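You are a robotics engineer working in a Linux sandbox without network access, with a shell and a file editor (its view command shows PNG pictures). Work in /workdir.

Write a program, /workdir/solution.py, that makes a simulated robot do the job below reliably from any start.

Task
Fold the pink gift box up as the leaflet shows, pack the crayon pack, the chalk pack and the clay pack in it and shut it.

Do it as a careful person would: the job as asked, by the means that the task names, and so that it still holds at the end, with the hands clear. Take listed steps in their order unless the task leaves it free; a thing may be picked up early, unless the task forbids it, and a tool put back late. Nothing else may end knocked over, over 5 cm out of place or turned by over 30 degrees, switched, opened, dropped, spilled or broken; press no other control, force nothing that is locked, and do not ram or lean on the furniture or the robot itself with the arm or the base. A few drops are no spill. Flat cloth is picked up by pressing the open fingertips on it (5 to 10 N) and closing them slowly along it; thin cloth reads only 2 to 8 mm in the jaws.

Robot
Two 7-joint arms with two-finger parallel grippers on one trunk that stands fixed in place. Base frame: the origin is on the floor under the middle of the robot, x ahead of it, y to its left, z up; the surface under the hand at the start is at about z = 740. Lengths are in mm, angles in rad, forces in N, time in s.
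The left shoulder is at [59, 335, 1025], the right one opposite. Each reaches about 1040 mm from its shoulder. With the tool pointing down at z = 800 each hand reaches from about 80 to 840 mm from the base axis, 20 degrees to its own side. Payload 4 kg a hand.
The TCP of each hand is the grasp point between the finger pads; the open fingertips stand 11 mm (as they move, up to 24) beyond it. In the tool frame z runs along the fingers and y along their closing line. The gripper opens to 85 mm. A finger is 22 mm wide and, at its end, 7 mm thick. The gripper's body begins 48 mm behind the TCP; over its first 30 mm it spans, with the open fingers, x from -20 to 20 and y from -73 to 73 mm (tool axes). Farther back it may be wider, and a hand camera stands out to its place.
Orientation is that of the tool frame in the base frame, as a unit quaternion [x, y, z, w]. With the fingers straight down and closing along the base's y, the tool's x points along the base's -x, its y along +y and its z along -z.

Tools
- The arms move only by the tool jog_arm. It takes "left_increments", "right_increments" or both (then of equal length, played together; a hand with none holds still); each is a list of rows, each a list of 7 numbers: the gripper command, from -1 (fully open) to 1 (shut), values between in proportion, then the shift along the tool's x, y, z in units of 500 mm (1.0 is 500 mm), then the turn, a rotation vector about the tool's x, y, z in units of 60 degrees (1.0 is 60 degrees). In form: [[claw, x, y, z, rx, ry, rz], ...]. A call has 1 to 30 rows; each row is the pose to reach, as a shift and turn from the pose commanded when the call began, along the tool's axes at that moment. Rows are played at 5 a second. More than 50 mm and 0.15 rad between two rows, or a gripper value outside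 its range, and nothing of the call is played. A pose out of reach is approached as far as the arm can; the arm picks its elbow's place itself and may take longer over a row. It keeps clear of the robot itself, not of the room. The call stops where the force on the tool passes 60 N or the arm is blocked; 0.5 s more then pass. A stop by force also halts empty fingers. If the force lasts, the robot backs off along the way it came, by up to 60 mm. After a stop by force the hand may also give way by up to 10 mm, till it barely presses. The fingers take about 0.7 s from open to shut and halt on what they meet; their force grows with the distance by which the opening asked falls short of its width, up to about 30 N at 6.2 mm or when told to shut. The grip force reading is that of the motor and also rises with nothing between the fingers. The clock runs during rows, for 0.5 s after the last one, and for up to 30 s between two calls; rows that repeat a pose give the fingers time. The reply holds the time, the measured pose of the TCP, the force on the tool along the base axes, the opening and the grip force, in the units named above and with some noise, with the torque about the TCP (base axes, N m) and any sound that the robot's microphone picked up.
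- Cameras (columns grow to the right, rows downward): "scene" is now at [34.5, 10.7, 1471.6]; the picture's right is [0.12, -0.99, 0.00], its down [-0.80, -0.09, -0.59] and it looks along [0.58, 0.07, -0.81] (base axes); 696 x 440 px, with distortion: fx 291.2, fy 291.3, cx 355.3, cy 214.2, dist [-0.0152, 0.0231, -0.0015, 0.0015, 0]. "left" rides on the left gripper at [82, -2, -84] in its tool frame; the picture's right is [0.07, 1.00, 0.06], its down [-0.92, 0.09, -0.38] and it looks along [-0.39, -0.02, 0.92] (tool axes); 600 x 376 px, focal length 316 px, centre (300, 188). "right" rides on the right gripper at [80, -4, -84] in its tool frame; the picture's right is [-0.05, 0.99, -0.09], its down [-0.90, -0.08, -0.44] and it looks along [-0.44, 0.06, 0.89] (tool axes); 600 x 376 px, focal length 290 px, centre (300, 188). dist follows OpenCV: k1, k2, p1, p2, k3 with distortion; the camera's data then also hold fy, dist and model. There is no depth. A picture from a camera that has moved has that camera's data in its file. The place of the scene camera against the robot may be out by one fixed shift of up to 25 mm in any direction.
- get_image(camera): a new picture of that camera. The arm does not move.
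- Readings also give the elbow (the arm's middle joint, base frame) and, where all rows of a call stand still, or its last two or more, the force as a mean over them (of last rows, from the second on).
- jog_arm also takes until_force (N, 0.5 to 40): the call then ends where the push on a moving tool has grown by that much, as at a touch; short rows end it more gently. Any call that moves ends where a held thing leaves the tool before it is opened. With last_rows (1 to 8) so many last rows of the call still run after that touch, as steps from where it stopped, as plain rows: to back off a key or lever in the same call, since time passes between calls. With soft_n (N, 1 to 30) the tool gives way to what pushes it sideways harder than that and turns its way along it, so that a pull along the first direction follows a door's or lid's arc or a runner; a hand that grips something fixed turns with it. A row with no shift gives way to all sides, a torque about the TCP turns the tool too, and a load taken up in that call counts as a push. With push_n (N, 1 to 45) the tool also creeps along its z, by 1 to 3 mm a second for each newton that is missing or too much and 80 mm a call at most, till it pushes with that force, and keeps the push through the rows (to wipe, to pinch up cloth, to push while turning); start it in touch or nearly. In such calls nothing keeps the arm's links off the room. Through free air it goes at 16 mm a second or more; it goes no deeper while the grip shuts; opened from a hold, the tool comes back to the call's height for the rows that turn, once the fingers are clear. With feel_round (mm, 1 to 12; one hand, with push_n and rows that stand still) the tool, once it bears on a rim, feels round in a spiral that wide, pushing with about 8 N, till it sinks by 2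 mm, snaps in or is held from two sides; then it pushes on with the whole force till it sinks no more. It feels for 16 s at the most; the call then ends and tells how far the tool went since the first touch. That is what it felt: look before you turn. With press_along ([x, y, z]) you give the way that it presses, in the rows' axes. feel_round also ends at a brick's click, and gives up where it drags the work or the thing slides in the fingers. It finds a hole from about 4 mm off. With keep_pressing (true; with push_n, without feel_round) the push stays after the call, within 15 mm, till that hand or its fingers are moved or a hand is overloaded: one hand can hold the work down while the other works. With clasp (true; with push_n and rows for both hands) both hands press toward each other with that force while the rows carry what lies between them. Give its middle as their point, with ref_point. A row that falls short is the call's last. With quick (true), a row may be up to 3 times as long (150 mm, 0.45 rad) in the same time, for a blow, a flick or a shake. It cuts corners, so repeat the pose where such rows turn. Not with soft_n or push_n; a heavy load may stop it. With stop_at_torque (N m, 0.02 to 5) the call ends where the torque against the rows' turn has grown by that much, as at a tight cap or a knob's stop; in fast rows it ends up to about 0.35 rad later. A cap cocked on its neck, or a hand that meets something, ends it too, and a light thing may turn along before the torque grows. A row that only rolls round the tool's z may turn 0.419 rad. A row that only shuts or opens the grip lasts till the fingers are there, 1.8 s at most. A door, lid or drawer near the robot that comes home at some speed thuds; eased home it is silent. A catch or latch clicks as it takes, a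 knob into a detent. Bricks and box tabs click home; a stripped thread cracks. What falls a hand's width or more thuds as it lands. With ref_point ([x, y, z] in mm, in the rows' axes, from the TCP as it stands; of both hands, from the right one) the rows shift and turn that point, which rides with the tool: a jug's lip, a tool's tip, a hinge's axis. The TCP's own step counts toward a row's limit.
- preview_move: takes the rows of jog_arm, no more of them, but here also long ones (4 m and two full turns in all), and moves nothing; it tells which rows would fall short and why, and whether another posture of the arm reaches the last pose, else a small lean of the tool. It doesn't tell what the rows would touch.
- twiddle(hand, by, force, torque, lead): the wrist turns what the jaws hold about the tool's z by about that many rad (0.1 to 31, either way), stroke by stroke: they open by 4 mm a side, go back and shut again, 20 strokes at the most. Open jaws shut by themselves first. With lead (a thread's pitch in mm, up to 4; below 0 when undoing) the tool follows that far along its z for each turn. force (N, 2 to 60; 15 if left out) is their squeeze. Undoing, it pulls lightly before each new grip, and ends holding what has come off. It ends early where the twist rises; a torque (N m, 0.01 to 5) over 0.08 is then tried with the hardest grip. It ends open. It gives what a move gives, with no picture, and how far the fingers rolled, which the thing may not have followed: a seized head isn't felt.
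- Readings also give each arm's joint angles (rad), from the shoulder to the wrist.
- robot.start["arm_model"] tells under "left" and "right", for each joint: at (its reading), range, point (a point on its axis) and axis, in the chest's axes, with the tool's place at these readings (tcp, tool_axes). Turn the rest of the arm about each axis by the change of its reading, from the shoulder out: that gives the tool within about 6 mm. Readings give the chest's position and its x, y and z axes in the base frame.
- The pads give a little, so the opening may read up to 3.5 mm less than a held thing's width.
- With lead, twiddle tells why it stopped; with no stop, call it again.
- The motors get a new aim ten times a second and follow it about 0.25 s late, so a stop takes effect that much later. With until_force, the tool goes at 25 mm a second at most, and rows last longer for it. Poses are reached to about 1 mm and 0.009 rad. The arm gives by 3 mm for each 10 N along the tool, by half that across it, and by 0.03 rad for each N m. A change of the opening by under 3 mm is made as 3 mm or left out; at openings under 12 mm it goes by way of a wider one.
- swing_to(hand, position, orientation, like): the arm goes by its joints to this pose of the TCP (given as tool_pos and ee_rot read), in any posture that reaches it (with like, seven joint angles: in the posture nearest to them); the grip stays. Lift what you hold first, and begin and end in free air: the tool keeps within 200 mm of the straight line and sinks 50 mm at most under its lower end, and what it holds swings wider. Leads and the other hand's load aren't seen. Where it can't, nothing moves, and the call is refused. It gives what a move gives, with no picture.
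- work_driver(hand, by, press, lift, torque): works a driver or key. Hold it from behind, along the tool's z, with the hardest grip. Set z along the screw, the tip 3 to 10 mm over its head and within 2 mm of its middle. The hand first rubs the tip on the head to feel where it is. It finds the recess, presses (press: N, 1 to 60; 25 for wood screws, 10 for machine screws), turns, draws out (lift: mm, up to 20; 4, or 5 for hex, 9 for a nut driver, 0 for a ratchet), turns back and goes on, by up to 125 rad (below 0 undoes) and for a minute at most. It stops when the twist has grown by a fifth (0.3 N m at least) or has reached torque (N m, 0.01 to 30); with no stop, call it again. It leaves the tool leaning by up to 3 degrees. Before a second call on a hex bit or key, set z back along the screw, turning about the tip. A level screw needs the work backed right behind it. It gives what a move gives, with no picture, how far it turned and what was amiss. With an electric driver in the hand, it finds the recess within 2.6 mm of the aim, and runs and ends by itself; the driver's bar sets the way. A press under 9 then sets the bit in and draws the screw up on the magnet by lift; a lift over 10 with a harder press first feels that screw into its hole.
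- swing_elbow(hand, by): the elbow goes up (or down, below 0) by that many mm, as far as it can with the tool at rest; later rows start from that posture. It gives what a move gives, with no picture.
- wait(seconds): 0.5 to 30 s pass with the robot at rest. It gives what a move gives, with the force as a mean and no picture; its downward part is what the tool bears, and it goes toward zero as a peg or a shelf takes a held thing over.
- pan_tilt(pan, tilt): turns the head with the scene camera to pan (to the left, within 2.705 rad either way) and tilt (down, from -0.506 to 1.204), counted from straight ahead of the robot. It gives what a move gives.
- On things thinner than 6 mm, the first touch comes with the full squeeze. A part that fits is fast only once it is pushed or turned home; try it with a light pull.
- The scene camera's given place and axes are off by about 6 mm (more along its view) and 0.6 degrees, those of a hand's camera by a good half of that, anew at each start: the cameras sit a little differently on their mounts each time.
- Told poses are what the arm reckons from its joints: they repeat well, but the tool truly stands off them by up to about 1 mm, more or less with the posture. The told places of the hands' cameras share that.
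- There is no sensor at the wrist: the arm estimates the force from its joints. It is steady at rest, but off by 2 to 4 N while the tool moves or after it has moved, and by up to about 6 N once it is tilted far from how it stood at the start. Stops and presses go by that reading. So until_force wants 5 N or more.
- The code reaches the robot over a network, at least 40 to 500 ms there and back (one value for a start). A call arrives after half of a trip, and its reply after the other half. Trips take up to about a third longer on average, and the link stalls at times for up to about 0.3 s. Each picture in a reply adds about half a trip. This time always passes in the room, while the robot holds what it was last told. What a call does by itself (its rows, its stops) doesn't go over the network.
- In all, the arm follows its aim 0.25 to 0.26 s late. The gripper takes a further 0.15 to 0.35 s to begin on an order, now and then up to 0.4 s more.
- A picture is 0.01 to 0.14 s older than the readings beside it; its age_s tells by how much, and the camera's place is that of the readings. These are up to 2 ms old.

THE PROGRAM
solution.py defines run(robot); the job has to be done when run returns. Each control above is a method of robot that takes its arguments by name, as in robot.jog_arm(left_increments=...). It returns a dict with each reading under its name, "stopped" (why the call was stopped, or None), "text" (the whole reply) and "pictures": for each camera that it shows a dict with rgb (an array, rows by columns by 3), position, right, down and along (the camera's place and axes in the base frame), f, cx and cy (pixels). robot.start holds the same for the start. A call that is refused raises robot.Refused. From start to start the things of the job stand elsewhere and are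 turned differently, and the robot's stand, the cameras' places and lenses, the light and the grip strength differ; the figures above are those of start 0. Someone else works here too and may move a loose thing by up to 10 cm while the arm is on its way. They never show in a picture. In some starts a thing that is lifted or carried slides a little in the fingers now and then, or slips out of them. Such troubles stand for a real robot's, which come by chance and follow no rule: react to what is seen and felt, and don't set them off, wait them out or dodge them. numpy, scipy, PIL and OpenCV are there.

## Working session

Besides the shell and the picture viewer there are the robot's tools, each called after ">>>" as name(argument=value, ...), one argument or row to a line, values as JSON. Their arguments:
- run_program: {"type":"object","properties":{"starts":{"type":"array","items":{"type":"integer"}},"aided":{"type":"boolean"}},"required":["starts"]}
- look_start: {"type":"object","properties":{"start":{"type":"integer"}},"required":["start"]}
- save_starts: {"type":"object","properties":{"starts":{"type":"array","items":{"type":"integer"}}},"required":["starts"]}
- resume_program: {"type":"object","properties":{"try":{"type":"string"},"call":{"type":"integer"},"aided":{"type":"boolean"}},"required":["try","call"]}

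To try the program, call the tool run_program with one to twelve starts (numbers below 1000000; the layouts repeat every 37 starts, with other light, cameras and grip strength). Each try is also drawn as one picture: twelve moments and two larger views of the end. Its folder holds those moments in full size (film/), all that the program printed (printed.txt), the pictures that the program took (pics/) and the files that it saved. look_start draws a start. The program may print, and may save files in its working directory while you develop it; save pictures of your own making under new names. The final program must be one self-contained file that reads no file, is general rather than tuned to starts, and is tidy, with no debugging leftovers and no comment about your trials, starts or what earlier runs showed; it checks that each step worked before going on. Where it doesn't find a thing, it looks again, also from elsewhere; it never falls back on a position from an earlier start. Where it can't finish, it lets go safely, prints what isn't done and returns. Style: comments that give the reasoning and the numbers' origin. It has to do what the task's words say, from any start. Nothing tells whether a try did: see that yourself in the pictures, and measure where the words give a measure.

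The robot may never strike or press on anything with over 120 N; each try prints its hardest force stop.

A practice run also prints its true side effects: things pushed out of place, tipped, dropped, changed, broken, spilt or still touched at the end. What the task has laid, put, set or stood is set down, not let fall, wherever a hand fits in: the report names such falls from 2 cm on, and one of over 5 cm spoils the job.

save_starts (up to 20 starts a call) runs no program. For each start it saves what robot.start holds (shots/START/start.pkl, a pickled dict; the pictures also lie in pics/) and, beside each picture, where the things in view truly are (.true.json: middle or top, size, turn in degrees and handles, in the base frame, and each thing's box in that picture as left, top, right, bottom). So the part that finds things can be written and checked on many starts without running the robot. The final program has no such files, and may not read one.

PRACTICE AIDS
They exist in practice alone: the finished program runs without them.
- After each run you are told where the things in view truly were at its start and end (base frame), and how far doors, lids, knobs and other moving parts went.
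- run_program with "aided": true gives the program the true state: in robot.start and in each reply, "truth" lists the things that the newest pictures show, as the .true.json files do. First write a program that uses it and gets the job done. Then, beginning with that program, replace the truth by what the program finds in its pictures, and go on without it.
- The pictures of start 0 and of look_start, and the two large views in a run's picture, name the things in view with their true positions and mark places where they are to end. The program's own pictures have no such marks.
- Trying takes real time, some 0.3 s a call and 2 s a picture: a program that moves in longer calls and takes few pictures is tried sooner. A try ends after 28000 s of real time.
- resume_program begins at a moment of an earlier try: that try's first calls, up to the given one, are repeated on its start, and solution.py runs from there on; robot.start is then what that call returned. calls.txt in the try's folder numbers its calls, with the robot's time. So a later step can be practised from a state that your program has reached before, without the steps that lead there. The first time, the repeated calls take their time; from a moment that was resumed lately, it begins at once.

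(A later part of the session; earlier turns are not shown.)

View /workdir/v/b.png

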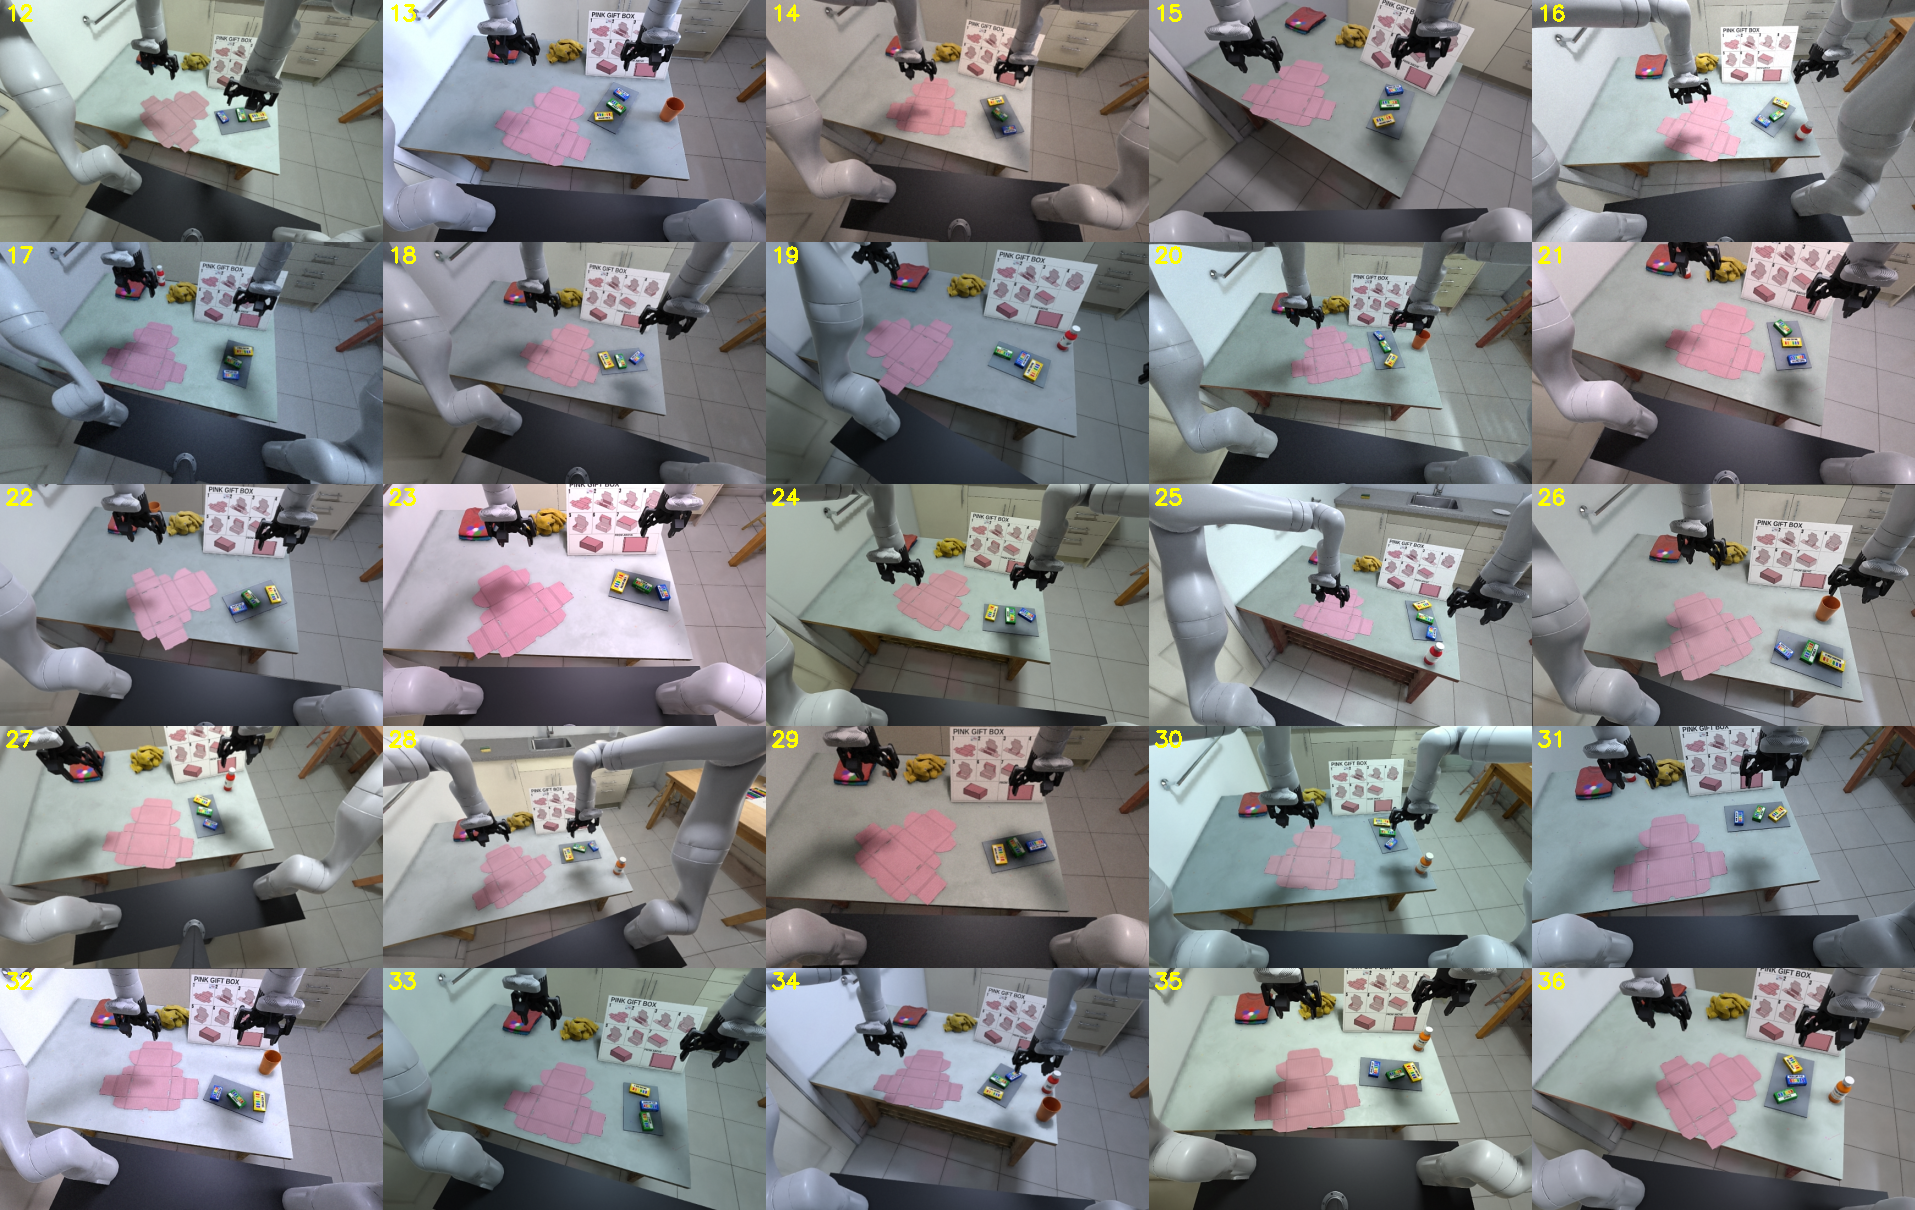

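```bash
cd /workdir; mkdir -p dev; cat > dev/lib0.py <<'E'
import numpy as np, cv2, json, pickle
from scipy.spatial.transform import Rotation as Rot, Slerp
A=np.array
def unit(v):
    v=A(v,float); return v/np.linalg.norm(v)
def frame(z,x=None,y=None):
    z=unit(z)
    if x is not None:
        y=unit(np.cross(z,x)); x=np.cross(y,z)
    else:
        x=unit(np.cross(y,z)); y=np.cross(z,x)
    return np.column_stack([x,y,z])
class Bot:
    def __init__(s,robot):
        s.r=robot; s.last=robot.start; s.cmd={}; s.g={}
        for h in('left','right'):
            s.cmd[h]=s.pose(h); s.g[h]=float(np.clip(1-2*s.last[h+'_opening']/85,-1,1))
    def pose(s,h):
        return A(s.last[h+'_tool_pos'],float),Rot.from_quat(s.last[h+'_ee_rot']).as_matrix()
    def force(s,h): return A(s.last[h+'_contact_force'],float)
    def swing(s,h,p,R,like=None):
        kw={} if like is None else {'like':list(like)}
        s.last=s.r.swing_to(hand=h,position=list(map(float,p)),orientation=Rot.from_matrix(R).as_quat().tolist(),**kw)
        s.cmd[h]=(A(p,float),R)
    def move(s,step=40,turn=.13,**kw):
        """left=/right=: list of (p,R,g) waypoints of equal length"""
        W={h:kw.pop(h) for h in('left','right') if h in kw}
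        n=len(next(iter(W.values()))); rows={h:[] for h in W}
        cur={h:(*s.cmd[h],s.g[h]) for h in W}
        for i in range(n):
            nx={h:tuple(c if w is None else w for w,c in zip(W[h][i],cur[h])) for h in W}
            k=1
            for h in W:
                k=max(k,int(np.ceil(np.linalg.norm(A(nx[h][0])-cur[h][0])/step)),int(np.ceil(Rot.from_matrix(cur[h][1].T@nx[h][1]).magnitude()/turn)))
            for h in W:
                rv=Rot.from_matrix(cur[h][1].T@nx[h][1]).as_rotvec()
                for j in range(1,k+1):
                    t=j/k
                    rows[h].append((cur[h][0]+(A(nx[h][0])-cur[h][0])*t,cur[h][1]@Rot.from_rotvec(rv*t).as_matrix(),nx[h][2]))
                cur[h]=(A(nx[h][0],float),nx[h][1],nx[h][2])
        N=len(next(iter(rows.values())))
        for a in range(0,N,30):
            args={}
            for h in W:
                p0,R0=s.cmd[h]
                args[h+'_increments']=[[float(g),*(R0.T@(p-p0)/500).tolist(),*(Rot.from_matrix(R0.T@R).as_rotvec()/(np.pi/3)).tolist()] for p,R,g in rows[h][a:a+30]]
            s.last=s.r.jog_arm(**args,**kw)
            for h in W:
                p,R,g=rows[h][a:a+30][-1]; s.g[h]=g
                s.cmd[h]=s.pose(h) if (s.last['stopped'] or 'push_n' in kw) else (p,R)
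            if s.last['stopped']:
                print('STOP',s.last['stopped']); return False
        return True
    def pic(s,c):
        r=s.r.get_image(camera=c); s.lastpic=r; return r['pictures'][c]
E
cat > dev/e1.py <<'E'
def run(robot):
    b=Bot(robot)
    D=frame([0,0,-1],x=[-1,0,0])
    # leaflet
    R=frame([.3,-.05,-1],x=[-1,.2,0])
    b.move(right=[([620,-130,960],R,-1)])
    print(b.last['text']); print(b.last.keys(), b.last['pictures'].keys())
    R=frame([.7,-.12,-1],x=[-1,.2,0])
    b.move(right=[([740,-70,930],R,-1)]); b.pic('right')
    b.move(right=[([720,-220,930],R,-1)]); b.pic('right')
    b.move(right=[([500,-250,1000],D,-1)])
    for p in ([520,190,900],[660,140,880],[560,330,850],[480,50,850],[450,210,830]):
        b.move(left=[(p,frame([-.39,0,-.92],x=[-1,0,0]),-1)]); b.pic('left')
    b.move(left=[([500,150,1000],frame([0,-1,0],x=[0,0,1]),1)],right=[([500,-50,980],frame([0,0,-1],x=[0,-1,0]),1)])
    b.pic('left'); b.pic('scene')
    b.move(left=[(None,None,-1)],right=[([500,-50,900],frame([0,0,-1],x=[0,-1,0]),1)])
    b.pic('left')
    b.move(right=[(None,None,-1)]*5)
    b.pic('left')
    b.move(right=[([500,-50,900],D,1)])
    b.pic('left'); b.pic('scene')
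    print(b.last['text'])
    print(b.lastpic.get('truth'))
E
cat dev/lib0.py dev/e1.py > solution.py
```

```text
(no output)
```

>>> run_program(
  starts=[0],
  aided=true,
)

```text
start 0: the program ran to its end; ended at 30 s after 26 calls; force stops 0; side effects: none; picture: runs/003_start0/film.png
truly, at the start (base frame, mm): pink gift box middle [501.0, 195.0, 741.0], turned -108.0 degrees; crayon pack middle [740.0, -153.0, 755.0], turned 99.0 degrees; pink gift box inside top [505.0, 194.0, 742.0], turned -108.0 degrees; chalk pack middle [660.0, -158.0, 756.0], turned -84.0 degrees; clay pack middle [570.0, -184.0, 755.0], turned 53.0 degrees; pink gift box back wall middle [583.0, 169.0, 741.0], turned to -0.0 degrees (shut 90.0, open 0.0); pink gift box front wall middle [420.0, 222.0, 741.0], turned to 0.0 degrees (shut 90.0, open 0.0); pink gift box left outer wall middle [539.0, 312.0, 741.0], turned to -0.0 degrees (shut 90.0, open 0.0); pink gift box right outer wall middle [463.0, 79.0, 741.0], turned to -0.0 degrees (shut 90.0, open 0.0); pink gift box left back ear middle [617.0, 279.0, 741.0], turned to 0.0 degrees (shut 90.0, open 0.0); pink gift box right back ear middle [546.0, 60.0, 741.0], turned to 0.0 degrees (shut 90.0, open 0.0); pink gift box left front ear middle [456.0, 331.0, 741.0], turned to -0.0 degrees (shut 90.0, open 0.0); pink gift box right front ear middle [386.0, 112.0, 741.0], turned to -0.0 degrees (shut 90.0, open 0.0); pink gift box left wall top middle [549.0, 343.0, 741.0], turned to 0.0 degrees (shut 90.0, open 0.0); pink gift box right wall top middle [453.0, 48.0, 741.0], turned to 0.0 degrees (shut 90.0, open 0.0); pink gift box lid middle [662.0, 143.0, 741.0], turned to -0.0 degrees (shut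 90.0, open 0.0)
truly, at the end (base frame, mm): pink gift box middle [501.0, 195.0, 741.0], turned -108.0 degrees; crayon pack middle [740.0, -153.0, 755.0], turned 99.0 degrees; pink gift box inside top [505.0, 194.0, 742.0], turned -108.0 degrees; chalk pack middle [660.0, -158.0, 756.0], turned -84.0 degrees; clay pack middle [570.0, -184.0, 755.0], turned 53.0 degrees; pink gift box right inner wall middle [444.0, 18.0, 741.0], turned to 0.0 degrees (shut 90.0, open 0.0); pink gift box right wall top middle [453.0, 48.0, 741.0], turned to 0.0 degrees (shut 90.0, open 0.0); pink gift box right back ear middle [546.0, 60.0, 741.0], turned to 0.0 degrees (shut 90.0, open 0.0); pink gift box right outer wall middle [463.0, 79.0, 741.0], turned to -0.0 degrees (shut 90.0, open 0.0); pink gift box right lid wing middle [631.0, 45.0, 741.0], turned to 0.0 degrees (shut 90.0, open 0.0); gift board middle [651.0, -176.0, 742.0], turned 95.0 degrees; pink gift box front wall middle [420.0, 222.0, 741.0], turned to 0.0 degrees (shut 90.0, open 0.0); pink gift box right front ear middle [386.0, 112.0, 741.0], turned to -0.0 degrees (shut 90.0, open 0.0); pink gift box back wall middle [583.0, 169.0, 741.0], turned to -0.0 degrees (shut 90.0, open 0.0); pink gift box left outer wall middle [539.0, 312.0, 741.0], turned to -0.0 degrees (shut 90.0, open 0.0); pink gift box left front ear middle [456.0, 331.0, 741.0], turned to -0.0 degrees (shut 90.0, open 0.0)
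truly, parts that move: pink gift box back wall turns from 90 (shut) to 0 (open) degrees: -0 at the start, -0 to -0 on the way, -0 at the end; pink gift box front wall turns from 90 (shut) to 0 (open) degrees: 0 at the start, 0 to 0 on the way, 0 at the end; pink gift box left outer wall turns from 90 (shut) to 0 (open) degrees: -0 at the start, -0 to -0 on the way, -0 at the end; pink gift box right outer wall turns from 90 (shut) to 0 (open) degrees: -0 at the start, -0 to -0 on the way, -0 at the end; pink gift box left back ear turns from 90 (shut) to 0 (open) degrees: 0 at the start, 0 to 0 on the way, 0 at the end; pink gift box right back ear turns from 90 (shut) to 0 (open) degrees: 0 at the start, 0 to 0 on the way, 0 at the end; pink gift box left front ear turns from 90 (shut) to 0 (open) degrees: -0 at the start, -0 to -0 on the way, -0 at the end; pink gift box right front ear turns from 90 (shut) to 0 (open) degrees: -0 at the start, -0 to -0 on the way, -0 at the end
{'name': 'chalk pack', 'centre': [660.0, -158.0, 756.0], 'size': [88.0, 45.0, 22.0], 'yaw': -84.0, 'tilt': 0, 'foot_top_z': [745.0, 767.0]}, {'name': 'clay pack', 'centre': [570.0, -184.0, 755.0], 'size': [76.0, 43.0, 20.0], 'yaw': 53.0, 'tilt': 0, 'foot_top_z': [745.0, 765.0]}, {'name': 'pink gift box right inner wall', 'centre': [444.0, 18.0, 741.0], 'handles': [[437.0, -2.0, 741.0]], 'moves': 'turns', 'axis': [-0.95, 0.31, 0.0], 'pivot': [452.0, 45.0, 741.0], 'now': 0.0, 'shut_open': [90.0, 0.0]}, {'name': 'pink gift box right wall top', 'centre': [453.0, 48.0, 741.0], 'moves': 'turns', 'axis': [-0.95, 0.31, 0.0], 'pivot': [455.0, 52.0, 741.0], 'now': 0.0, 'shut_open': [90.0, 0.0]}, {'name': 'pink gift box right back ear', 'centre': [546.0, 60.0, 741.0], 'handles': [[536.0, 43.0, 741.0]], 'moves':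 'turns', 'axis': [-0.95, 0.31, 0.0], 'pivot': [556.0, 83.0, 741.0], 'now': 0.0, 'shut_open': [90.0, 0.0]}, {'name': 'pink gift box right outer wall', 'centre': [463.0, 79.0, 741.0], 'moves': 'turns', 'axis': [-0.95, 0.31, 0.0], 'pivot': [472.0, 107.0, 741.0], 'now': -0.0, 'shut_open': [90.0, 0.0]}, {'name': 'pink gift box right lid wing', 'centre': [631.0, 45.0, 741.0], 'handles': [[636.0, 22.0, 741.0]], 'moves': 'turns', 'axis': [-0.95, 0.31, 0.0], 'pivot': [636.0, 66.0, 741.0], 'now': 0.0, 'shut_open': [90.0, 0.0]}, {'name': 'gift board', 'centre': [651.0, -176.0, 742.0], 'size': [159.0, 249.0, 6.0], 'yaw': 95.0, 'tilt': 0, 'foot_top_z': [739.0, 745.0]}, {'name': 'pink gift box front wall', 'centre': [420.0, 222.0, 741.0], 'moves': 'turns', 'axis': [0.31, 0.95, 0.0], 'pivot': [447.0, 213.0, 741.0], 'now': 0.0, 'shut_open': [90.0, 0.0]}, {'name': 'pink gift box right front ear', 'centre': [386.0, 112.0, 741.0], 'handles': [[383.0, 92.0, 741.0]], 'moves': 'turns', 'axis': [-0.95, 0.31, 0.0], 'pivot': [391.0, 136.0, 741.0], 'now': -0.0, 'shut_open': [90.0, 0.0]}, {'name': 'pink gift box back wall', 'centre': [583.0, 169.0, 741.0], 'moves': 'turns', 'axis': [-0.31, -0.95, 0.0], 'pivot': [555.0, 178.0, 741.0], 'now': -0.0, 'shut_open': [90.0, 0.0]}, {'name': 'pink gift box left outer wall', 'centre': [539.0, 312.0, 741.0], 'moves': 'turns', 'axis': [0.95, -0.31, 0.0], 'pivot': [530.0, 284.0, 741.0], 'now': -0.0, 'shut_open': [90.0, 0.0]}, {'name': 'pink gift box left front ear', 'centre': [456.0, 331.0, 741.0], 'handles': [[466.0, 348.0, 741.0]], 'moves': 'turns', 'axis': [0.95, -0.31, 0.0], 'pivot': [447.0, 308.0, 741.0], 'now': -0.0, 'shut_open': [90.0, 0.0]}]
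```

```bash
cd /workdir; ls runs/* runs/003_start0/*; cat runs/003_start0/calls.txt | cut -c1-200; cut -c1-400 runs/003_start0/printed.txt | head -30
```

```text
runs/003_start0/calls.txt
runs/003_start0/film.png
runs/003_start0/printed.txt
runs/003_start0/solution.py

runs/003_start0:
calls.txt
film
film.png
pics
printed.txt
solution.py

runs/003_start0/film:
00_0s.png
01_6s.png
02_6s.png
03_12s.png
04_19s.png
05_19s.png
06_22s.png
07_22s.png
08_29s.png
09_30s.png
10_30s.png
11_30s.png

runs/003_start0/pics:
000_left.json
000_left.png
000_right.json
000_right.png
000_scene.json
000_scene.png
003_right.json
003_right.png
006_right.json
006_right.png
009_left.json
009_left.png
012_left.json
012_left.png
014_left.json
014_left.png
016_left.json
016_left.png
019_left.json
019_left.png
021_left.json
021_left.png
022_scene.json
022_scene.png
024_left.json
024_left.png
026_left.json
026_left.png
029_left.json
029_left.png
030_scene.json
030_scene.png
1 2.3 s jog_arm
2 3.7 s jog_arm
3 3.7 s get_image
4 5.8 s jog_arm
5 5.9 s get_image
6 8.5 s jog_arm
7 9.8 s jog_arm
8 9.9 s get_image
9 11.9 s jog_arm
10 11.9 s get_image
11 14.0 s jog_arm
12 14.0 s get_image
13 16.2 s jog_arm
14 16.3 s get_image
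15 18.6 s jog_arm
16 18.7 s get_image
17 22.1 s jog_arm
18 22.1 s get_image
19 22.2 s get_image
20 23.7 s jog_arm
21 23.8 s get_image
22 26.1 s jog_arm
23 26.2 s get_image
24 29.4 s jog_arm
25 29.4 s get_image
26 29.5 s get_image
time_s: 2.3
left_tool_pos: [507.5, 196.8, 1047.4]
left_ee_rot: [-0.001, 1.0, 0.0, 0.001]
left_contact_force: [0.0, -0.2, -0.2]
left_wrist_torque: [-0.07, 0.01, 0.06]
left_opening: 85.3
left_grasp_force: 0.0
left_joint angles: [-0.255, 0.534, -0.927, 1.353, 0.424, 1.456, 2.492]
left_elbow: [261.1, 391.2, 1389.2]
right_tool_pos: [620.4, -130.8, 961.2]
right_ee_rot: [0.096, 0.984, -0.008, 0.147]
right_contact_force: [1.3, -0.7, 0.3]
right_wrist_torque: [0.2, 0.29, 0.11]
right_opening: 85.3
right_grasp_force: 0.1
right_joint angles: [0.059, 0.66, -0.646, 1.381, 0.663, 1.056, 2.103]
right_elbow: [315.0, -322.0, 1359.2]
right joints allow a turn about the tool's z of: [6.283, -1.222]
chest position: [0.1, 0.1, 1024.9]
chest axes: [[1.0, 0.0, 0.0], [0.0, 1.0, 0.0], [0.0, 0.0, 1.0]]
head pan, tilt: [0.117, 0.944]
dict_keys(['stopped', 'text', 'time_s', 'left_tool_pos', 'left_ee_rot', 'left_contact_force', 'left_wrist_torque', 'left_opening', 'left_grasp_force', 'left_joint angles', 'left_elbow', 'right_tool_pos', 'right_ee_rot', 'right_contact_force', 'right_wrist_torque', 'right_opening', 'right_grasp_force', 'right_joint angles', 'right_elbow', "right joints allow a turn about the tool's z of", 'chest po
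time_s: 29.4
left_tool_pos: [470.8, 162.8, 991.1]
left_ee_rot: [-0.477, 0.552, -0.476, -0.491]
left_contact_force: [0.4, -0.6, 0.8]
left_wrist_torque: [-0.04, -0.29, -0.43]
left_opening: 85.0
left_grasp_force: 0.0
left_joint angles: [-0.834, 1.115, -0.869, 1.794, -0.745, 1.129, 2.41]
```

View /workdir/runs/003_start0/film.png

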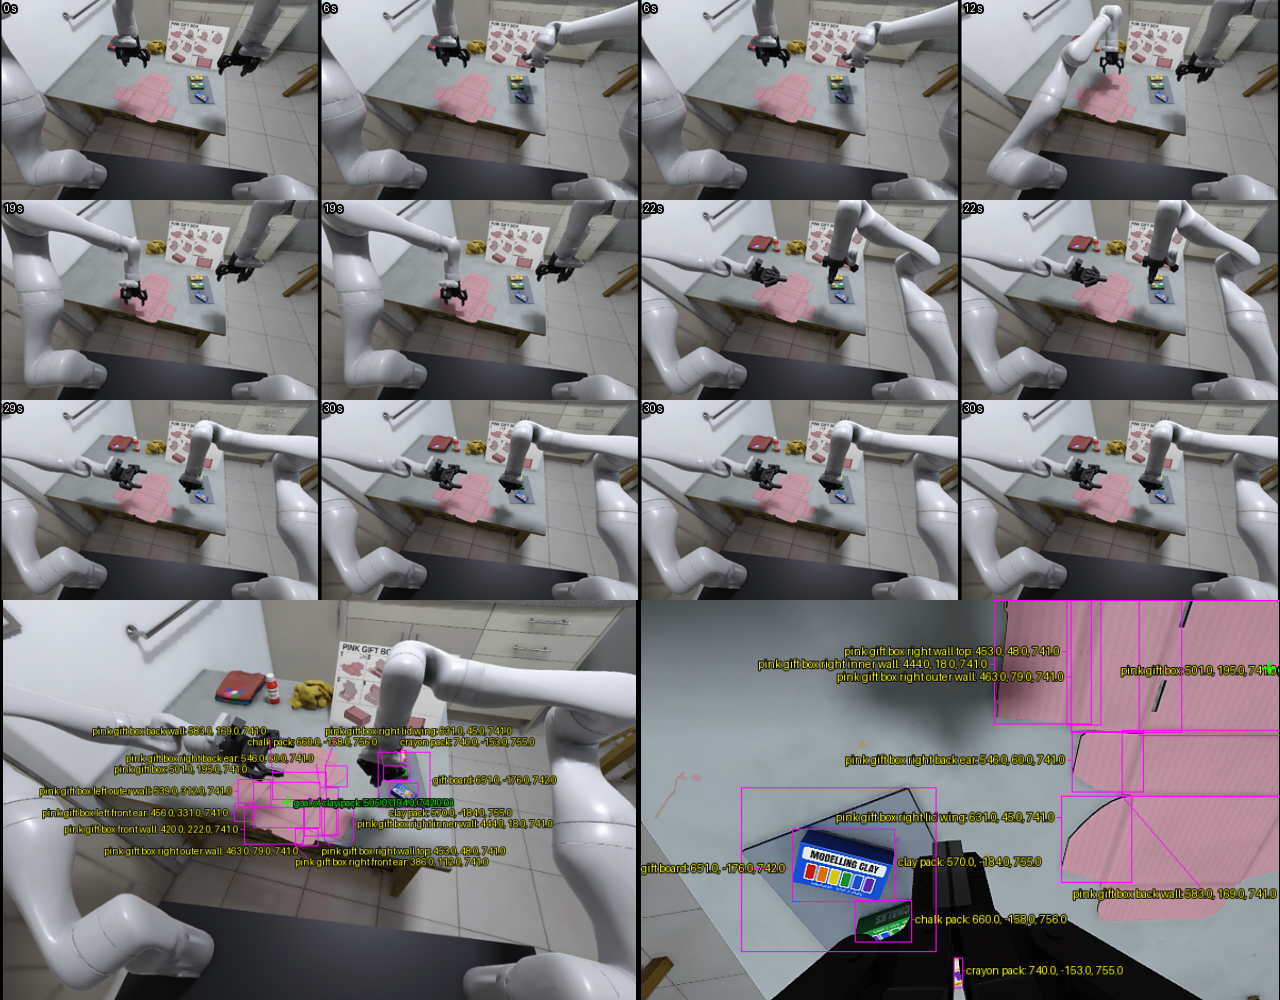

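```bash
cd /workdir; python3 -c "
import cv2,numpy as np
P='runs/003_start0/pics/'
ims=[cv2.resize(cv2.imread(P+n+'.png')[::-1,::-1],None,fx=2,fy=2,interpolation=cv2.INTER_CUBIC) for n in ['003_right','006_right']]
cv2.imwrite('v/a.png',np.vstack(ims))
ims=[cv2.imread(P+n+'_left.png') for n in ['009','012','014','016','019','021','024','026','029']]
cv2.imwrite('v/b.png',np.vstack([np.hstack(ims[i*3:i*3+3]) for i in range(3)]))
"; sed -n 23,45p runs/003_start0/printed.txt | cut -c1-300
```

```text
time_s: 29.4
left_tool_pos: [470.8, 162.8, 991.1]
left_ee_rot: [-0.477, 0.552, -0.476, -0.491]
left_contact_force: [0.4, -0.6, 0.8]
left_wrist_torque: [-0.04, -0.29, -0.43]
left_opening: 85.0
left_grasp_force: 0.0
left_joint angles: [-0.834, 1.115, -0.869, 1.794, -0.745, 1.129, 2.41]
left_elbow: [305.9, 613.9, 1214.1]
right_tool_pos: [499.2, -76.0, 902.5]
right_ee_rot: [0.108, 0.994, 0.0, 0.003]
right_contact_force: [-0.4, -0.4, 0.3]
right_wrist_torque: [0.01, 0.12, 0.08]
right_opening: 0.0
right_grasp_force: 24.0
right_joint angles: [-0.108, 1.215, -1.635, 1.485, 1.225, 1.66, 1.52]
right_elbow: [448.0, -384.0, 1178.2]
right joints allow a turn about the tool's z of: [6.283, -1.571]
chest position: [0.1, 0.1, 1024.9]
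chest axes: [[1.0, 0.0, 0.0], [0.0, 1.0, 0.0], [0.0, 0.0, 1.0]]
head pan, tilt: [0.117, 0.944]
[{'name': 'pink gift box', 'centre': [501.0, 195.0, 741.0], 'size': [186.0, 113.0, 3.0], 'yaw': -108.0, 'tilt': 0, 'foot_top_z': [739.0, 742.0]}, {'name': 'crayon pack', 'centre': [740.0, -153.0, 755.0], 'size': [84.0, 44.0, 19.0], 'yaw': 99.0, 'tilt': 0, 'foot_top_z': [745.0, 764.0]}, {'name': 'pin
```

View /workdir/v/a.png

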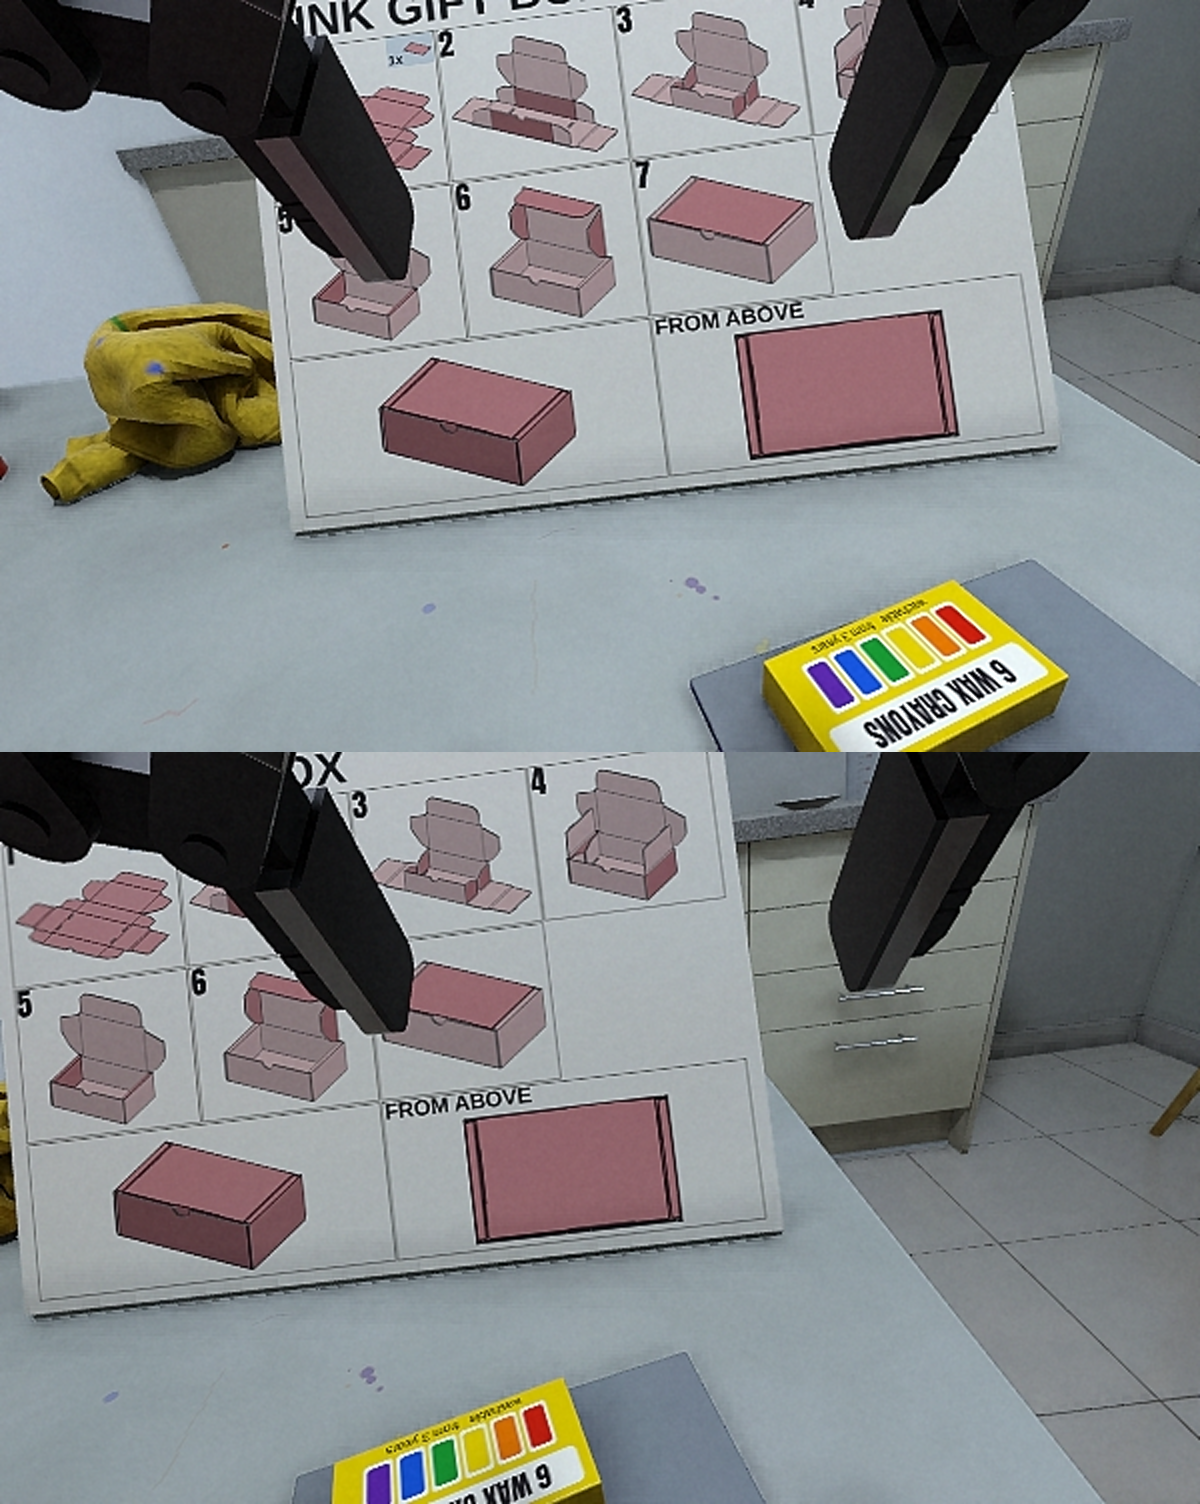

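View /workdir/v/b.png

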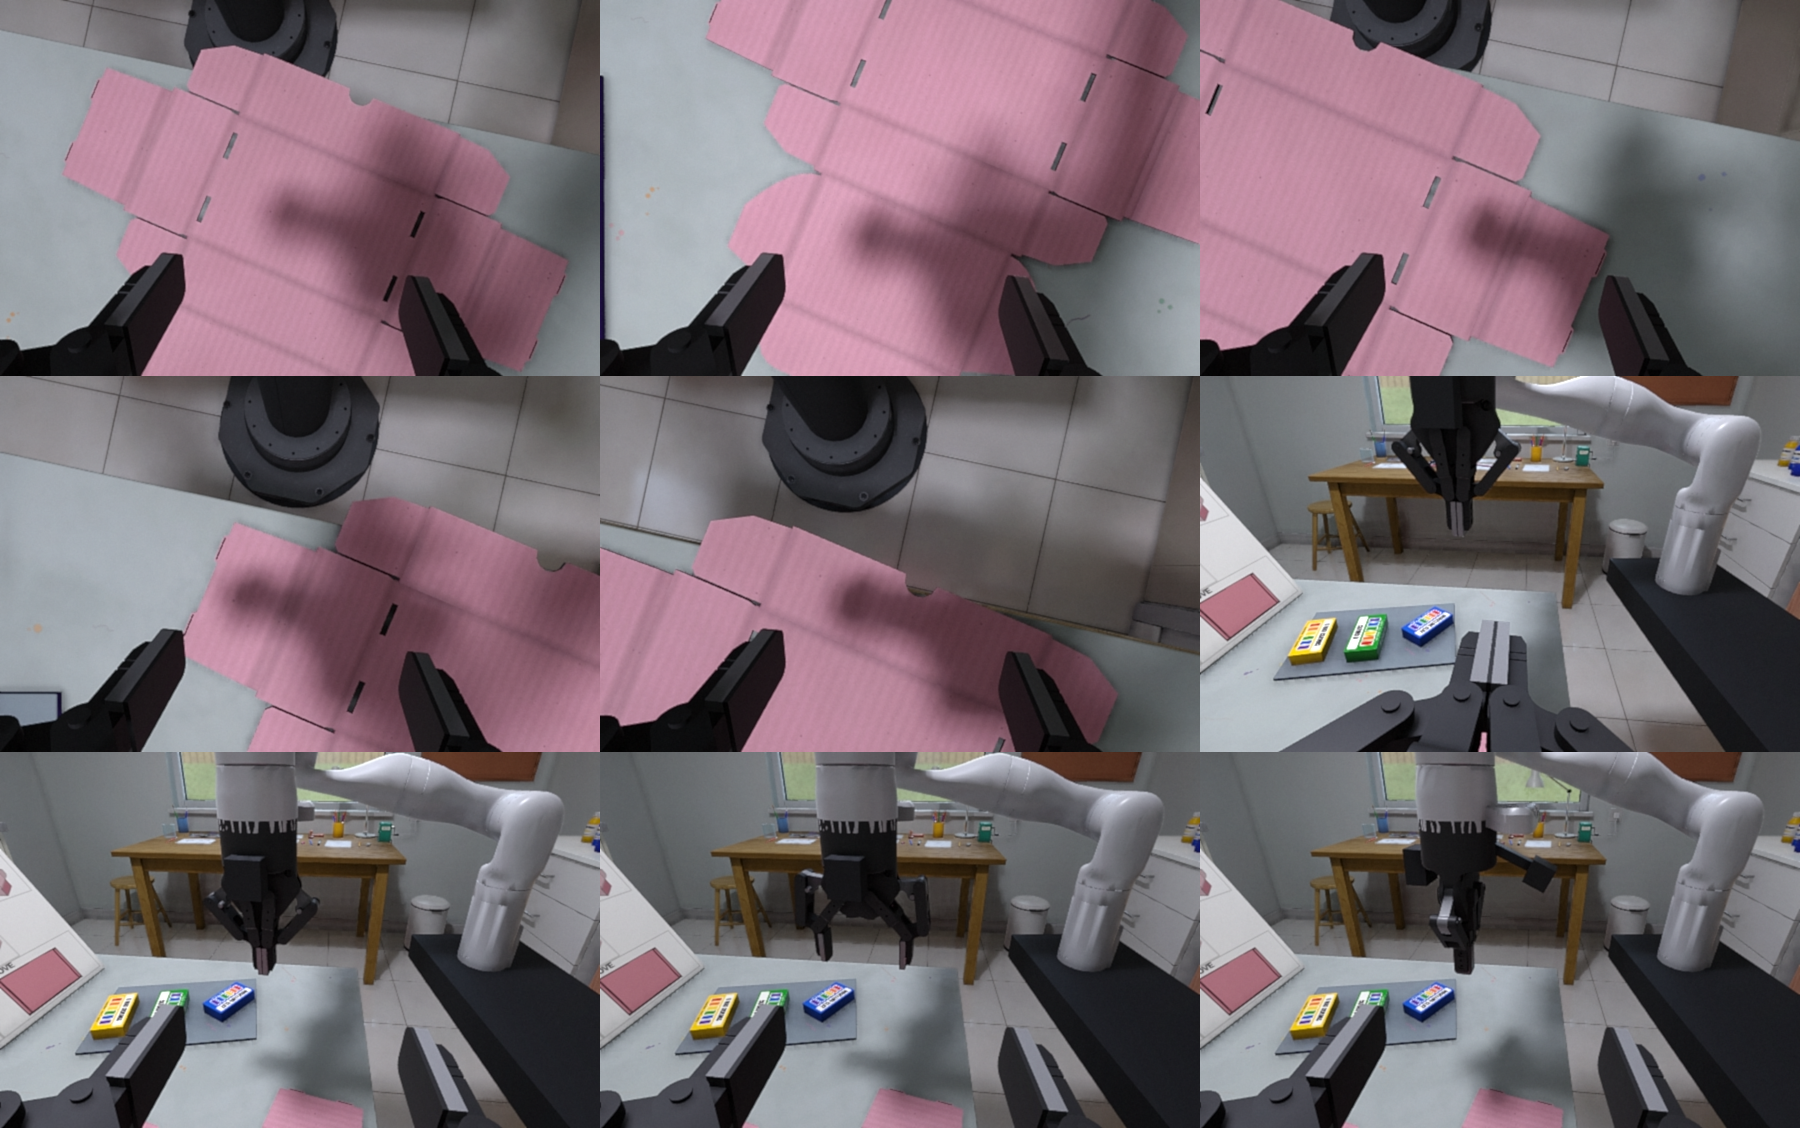

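```bash
cd /workdir; sed -n 22p runs/003_start0/printed.txt | cut -c380-; cat > dev/geo.py <<'E'
import json,glob,numpy as np,collections
acc=collections.defaultdict(list)
for s in range(37):
    d={}
    for c in ['scene','left','right']:
        for t in json.load(open(f'shots/{s}/pics/000_{c}.true.json'))['things']:
            d[t['name']]=t
    B=d['pink gift box']; P={k[14:]:v for k,v in d.items() if k.startswith('pink gift box ') and 'pivot' in v}
    try:
        dv=sum(np.array(P['left '+n]['centre'])-np.array(P['right '+n]['centre']) for n in ['outer wall','back ear','front ear'])
    except KeyError: continue
    v=dv/np.linalg.norm(dv); u=np.array([v[1],-v[0],0])
    c=np.mean([P[a+n]['pivot'] for a in('left ','right ') for n in ['outer wall']]+[P['front wall']['pivot'],P['back wall']['pivot'],B['centre']],0)
    for k,t in P.items():
        f=lambda p:[(np.array(p)-c)@u,(np.array(p)-c)@v,p[2]-B['foot_top_z'][0]]
        acc[k].append(f(t['pivot'])+f(t['centre'])+f(t.get('handles',[c])[0]))
    acc['th'].append([B['foot_top_z'][1]-B['foot_top_z'][0]])
for k,a in acc.items(): print(k,len(a),np.mean(a,0).round(1))
names=collections.Counter(t['name'] for f in glob.glob('shots/*/pics/*true.json') for t in json.load(open(f))['things']); print(names)
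E
python3 dev/geo.py
cat > dev/ortho.py <<'E'
import json,numpy as np,cv2
def load(p):
    c=json.load(open(p+'.json')); c={k:(np.array(v) if isinstance(v,list) else v) for k,v in c.items()}; c['rgb']=cv2.imread(p+'.png')[:,:,::-1].copy(); return c
def proj(c,P):
    d=P-c['position']; z=d@c['along']; x=d@c['right']/z; y=d@c['down']/z
    if 'dist' in c:
        k1,k2,p1,p2,k3=c['dist']; r=x*x+y*y; f=1+k1*r+k2*r*r+k3*r**3
        x,y=x*f+2*p1*x*y+p2*(r+2*x*x),y*f+p1*(r+2*y*y)+2*p2*x*y
    return np.stack([c['cx']+c['f']*x,c['cy']+c.get('fy',c['f'])*y],-1)
if __name__=='__main__':
    a=np.radians(-18); u=np.array([np.cos(a),np.sin(a),0]); v=np.array([-u[1],u[0],0])
    U,V=np.meshgrid(np.arange(300,-130,-.5),np.arange(230,-230,-.5),indexing='ij')
    P=np.array([501.2,195.4,742])+U[...,None]*u+V[...,None]*v
    out=[]
    for n in ['runs/003_start0/pics/009_left','shots/0/pics/000_left']:
        c=load(n); m=proj(c,P).astype(np.float32); im=cv2.remap(c['rgb'],m[...,0],m[...,1],cv2.INTER_CUBIC)[:,:,::-1].copy()
        for x in range(-200,201,50):
            for y in range(-100,301,50): cv2.drawMarker(im,(int((230-x)*2),int((300-y)*2)),(255,0,0),0,8)
        out.append(im)
    cv2.imwrite('v/a.png',np.hstack(out))
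E
python3 dev/ortho.py
```

```text
ol's z of", 'chest position', 'chest axes', 'head pan, tilt', 'truth', 'pictures']) dict_keys([])
back wall 2 [56.7 -0.   1.5 85.9  0.2  1.5  0.   0.   1.5]
front wall 2 [-56.6   0.1   1.5 -85.4   0.1   1.5   0.    0.    1.5]
left outer wall 2 [3.000e-01 9.330e+01 1.500e+00 1.000e-01 1.225e+02 1.500e+00 0.000e+00
 0.000e+00 1.500e+00]
right outer wall 2 [  -0.2  -93.2    1.5   -0.  -122.4    1.5    0.     0.     1.5]
left back ear 2 [ 86.3  89.9   1.5  84.5 115.    1.5  79.9 134.7   1.5]
right back ear 2 [  86.6  -90.2    1.5   84.4 -114.7    1.5   80.5 -134.3    1.5]
left front ear 2 [-86.3  90.    1.5 -84.2 114.8   1.5 -80.3 134.4   1.5]
right front ear 2 [ -86.1  -90.3    1.5  -84.  -114.8    1.5  -80.5 -134.6    1.5]
left wall top 2 [1.000e-01 1.513e+02 1.500e+00 2.000e-01 1.551e+02 1.500e+00 0.000e+00
 0.000e+00 1.500e+00]
right wall top 1 [   0.4 -150.6    2.    -0.3 -155.     2.     0.     0.     2. ]
lid 1 [ 1.146e+02 -1.000e-01  2.000e+00  1.693e+02 -3.000e-01  2.000e+00
  0.000e+00  0.000e+00  2.000e+00]
th 2 [3.]
left inner wall 1 [ 1.000e-01  1.578e+02  1.000e+00 -3.000e-01  1.868e+02  1.000e+00
 -3.000e-01  2.073e+02  1.000e+00]
Counter({'pink gift box': 111, 'crayon pack': 111, 'pink gift box inside': 111, 'chalk pack': 111, 'clay pack': 111, 'pink gift box back wall': 111, 'pink gift box left outer wall': 93, 'gift board': 90, 'pink gift box left back ear': 90, 'pink gift box right back ear': 84, 'pink gift box lid': 84, 'pink gift box right outer wall': 75, 'pink gift box front wall': 66, 'pink gift box left wall top': 66, 'pink gift box right wall top': 63, 'pink gift box left lid wing': 63, 'pink gift box left front ear': 60, 'pink gift box right inner wall': 48, 'pink gift box tuck flap': 45, 'pink gift box right front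 ear': 42, 'pink gift box right lid wing': 42, 'pink gift box left inner wall': 39, 'box leaflet': 18, 'red paint bottle': 18, 'orange paint bottle': 15, 'plastic cup': 9})
```

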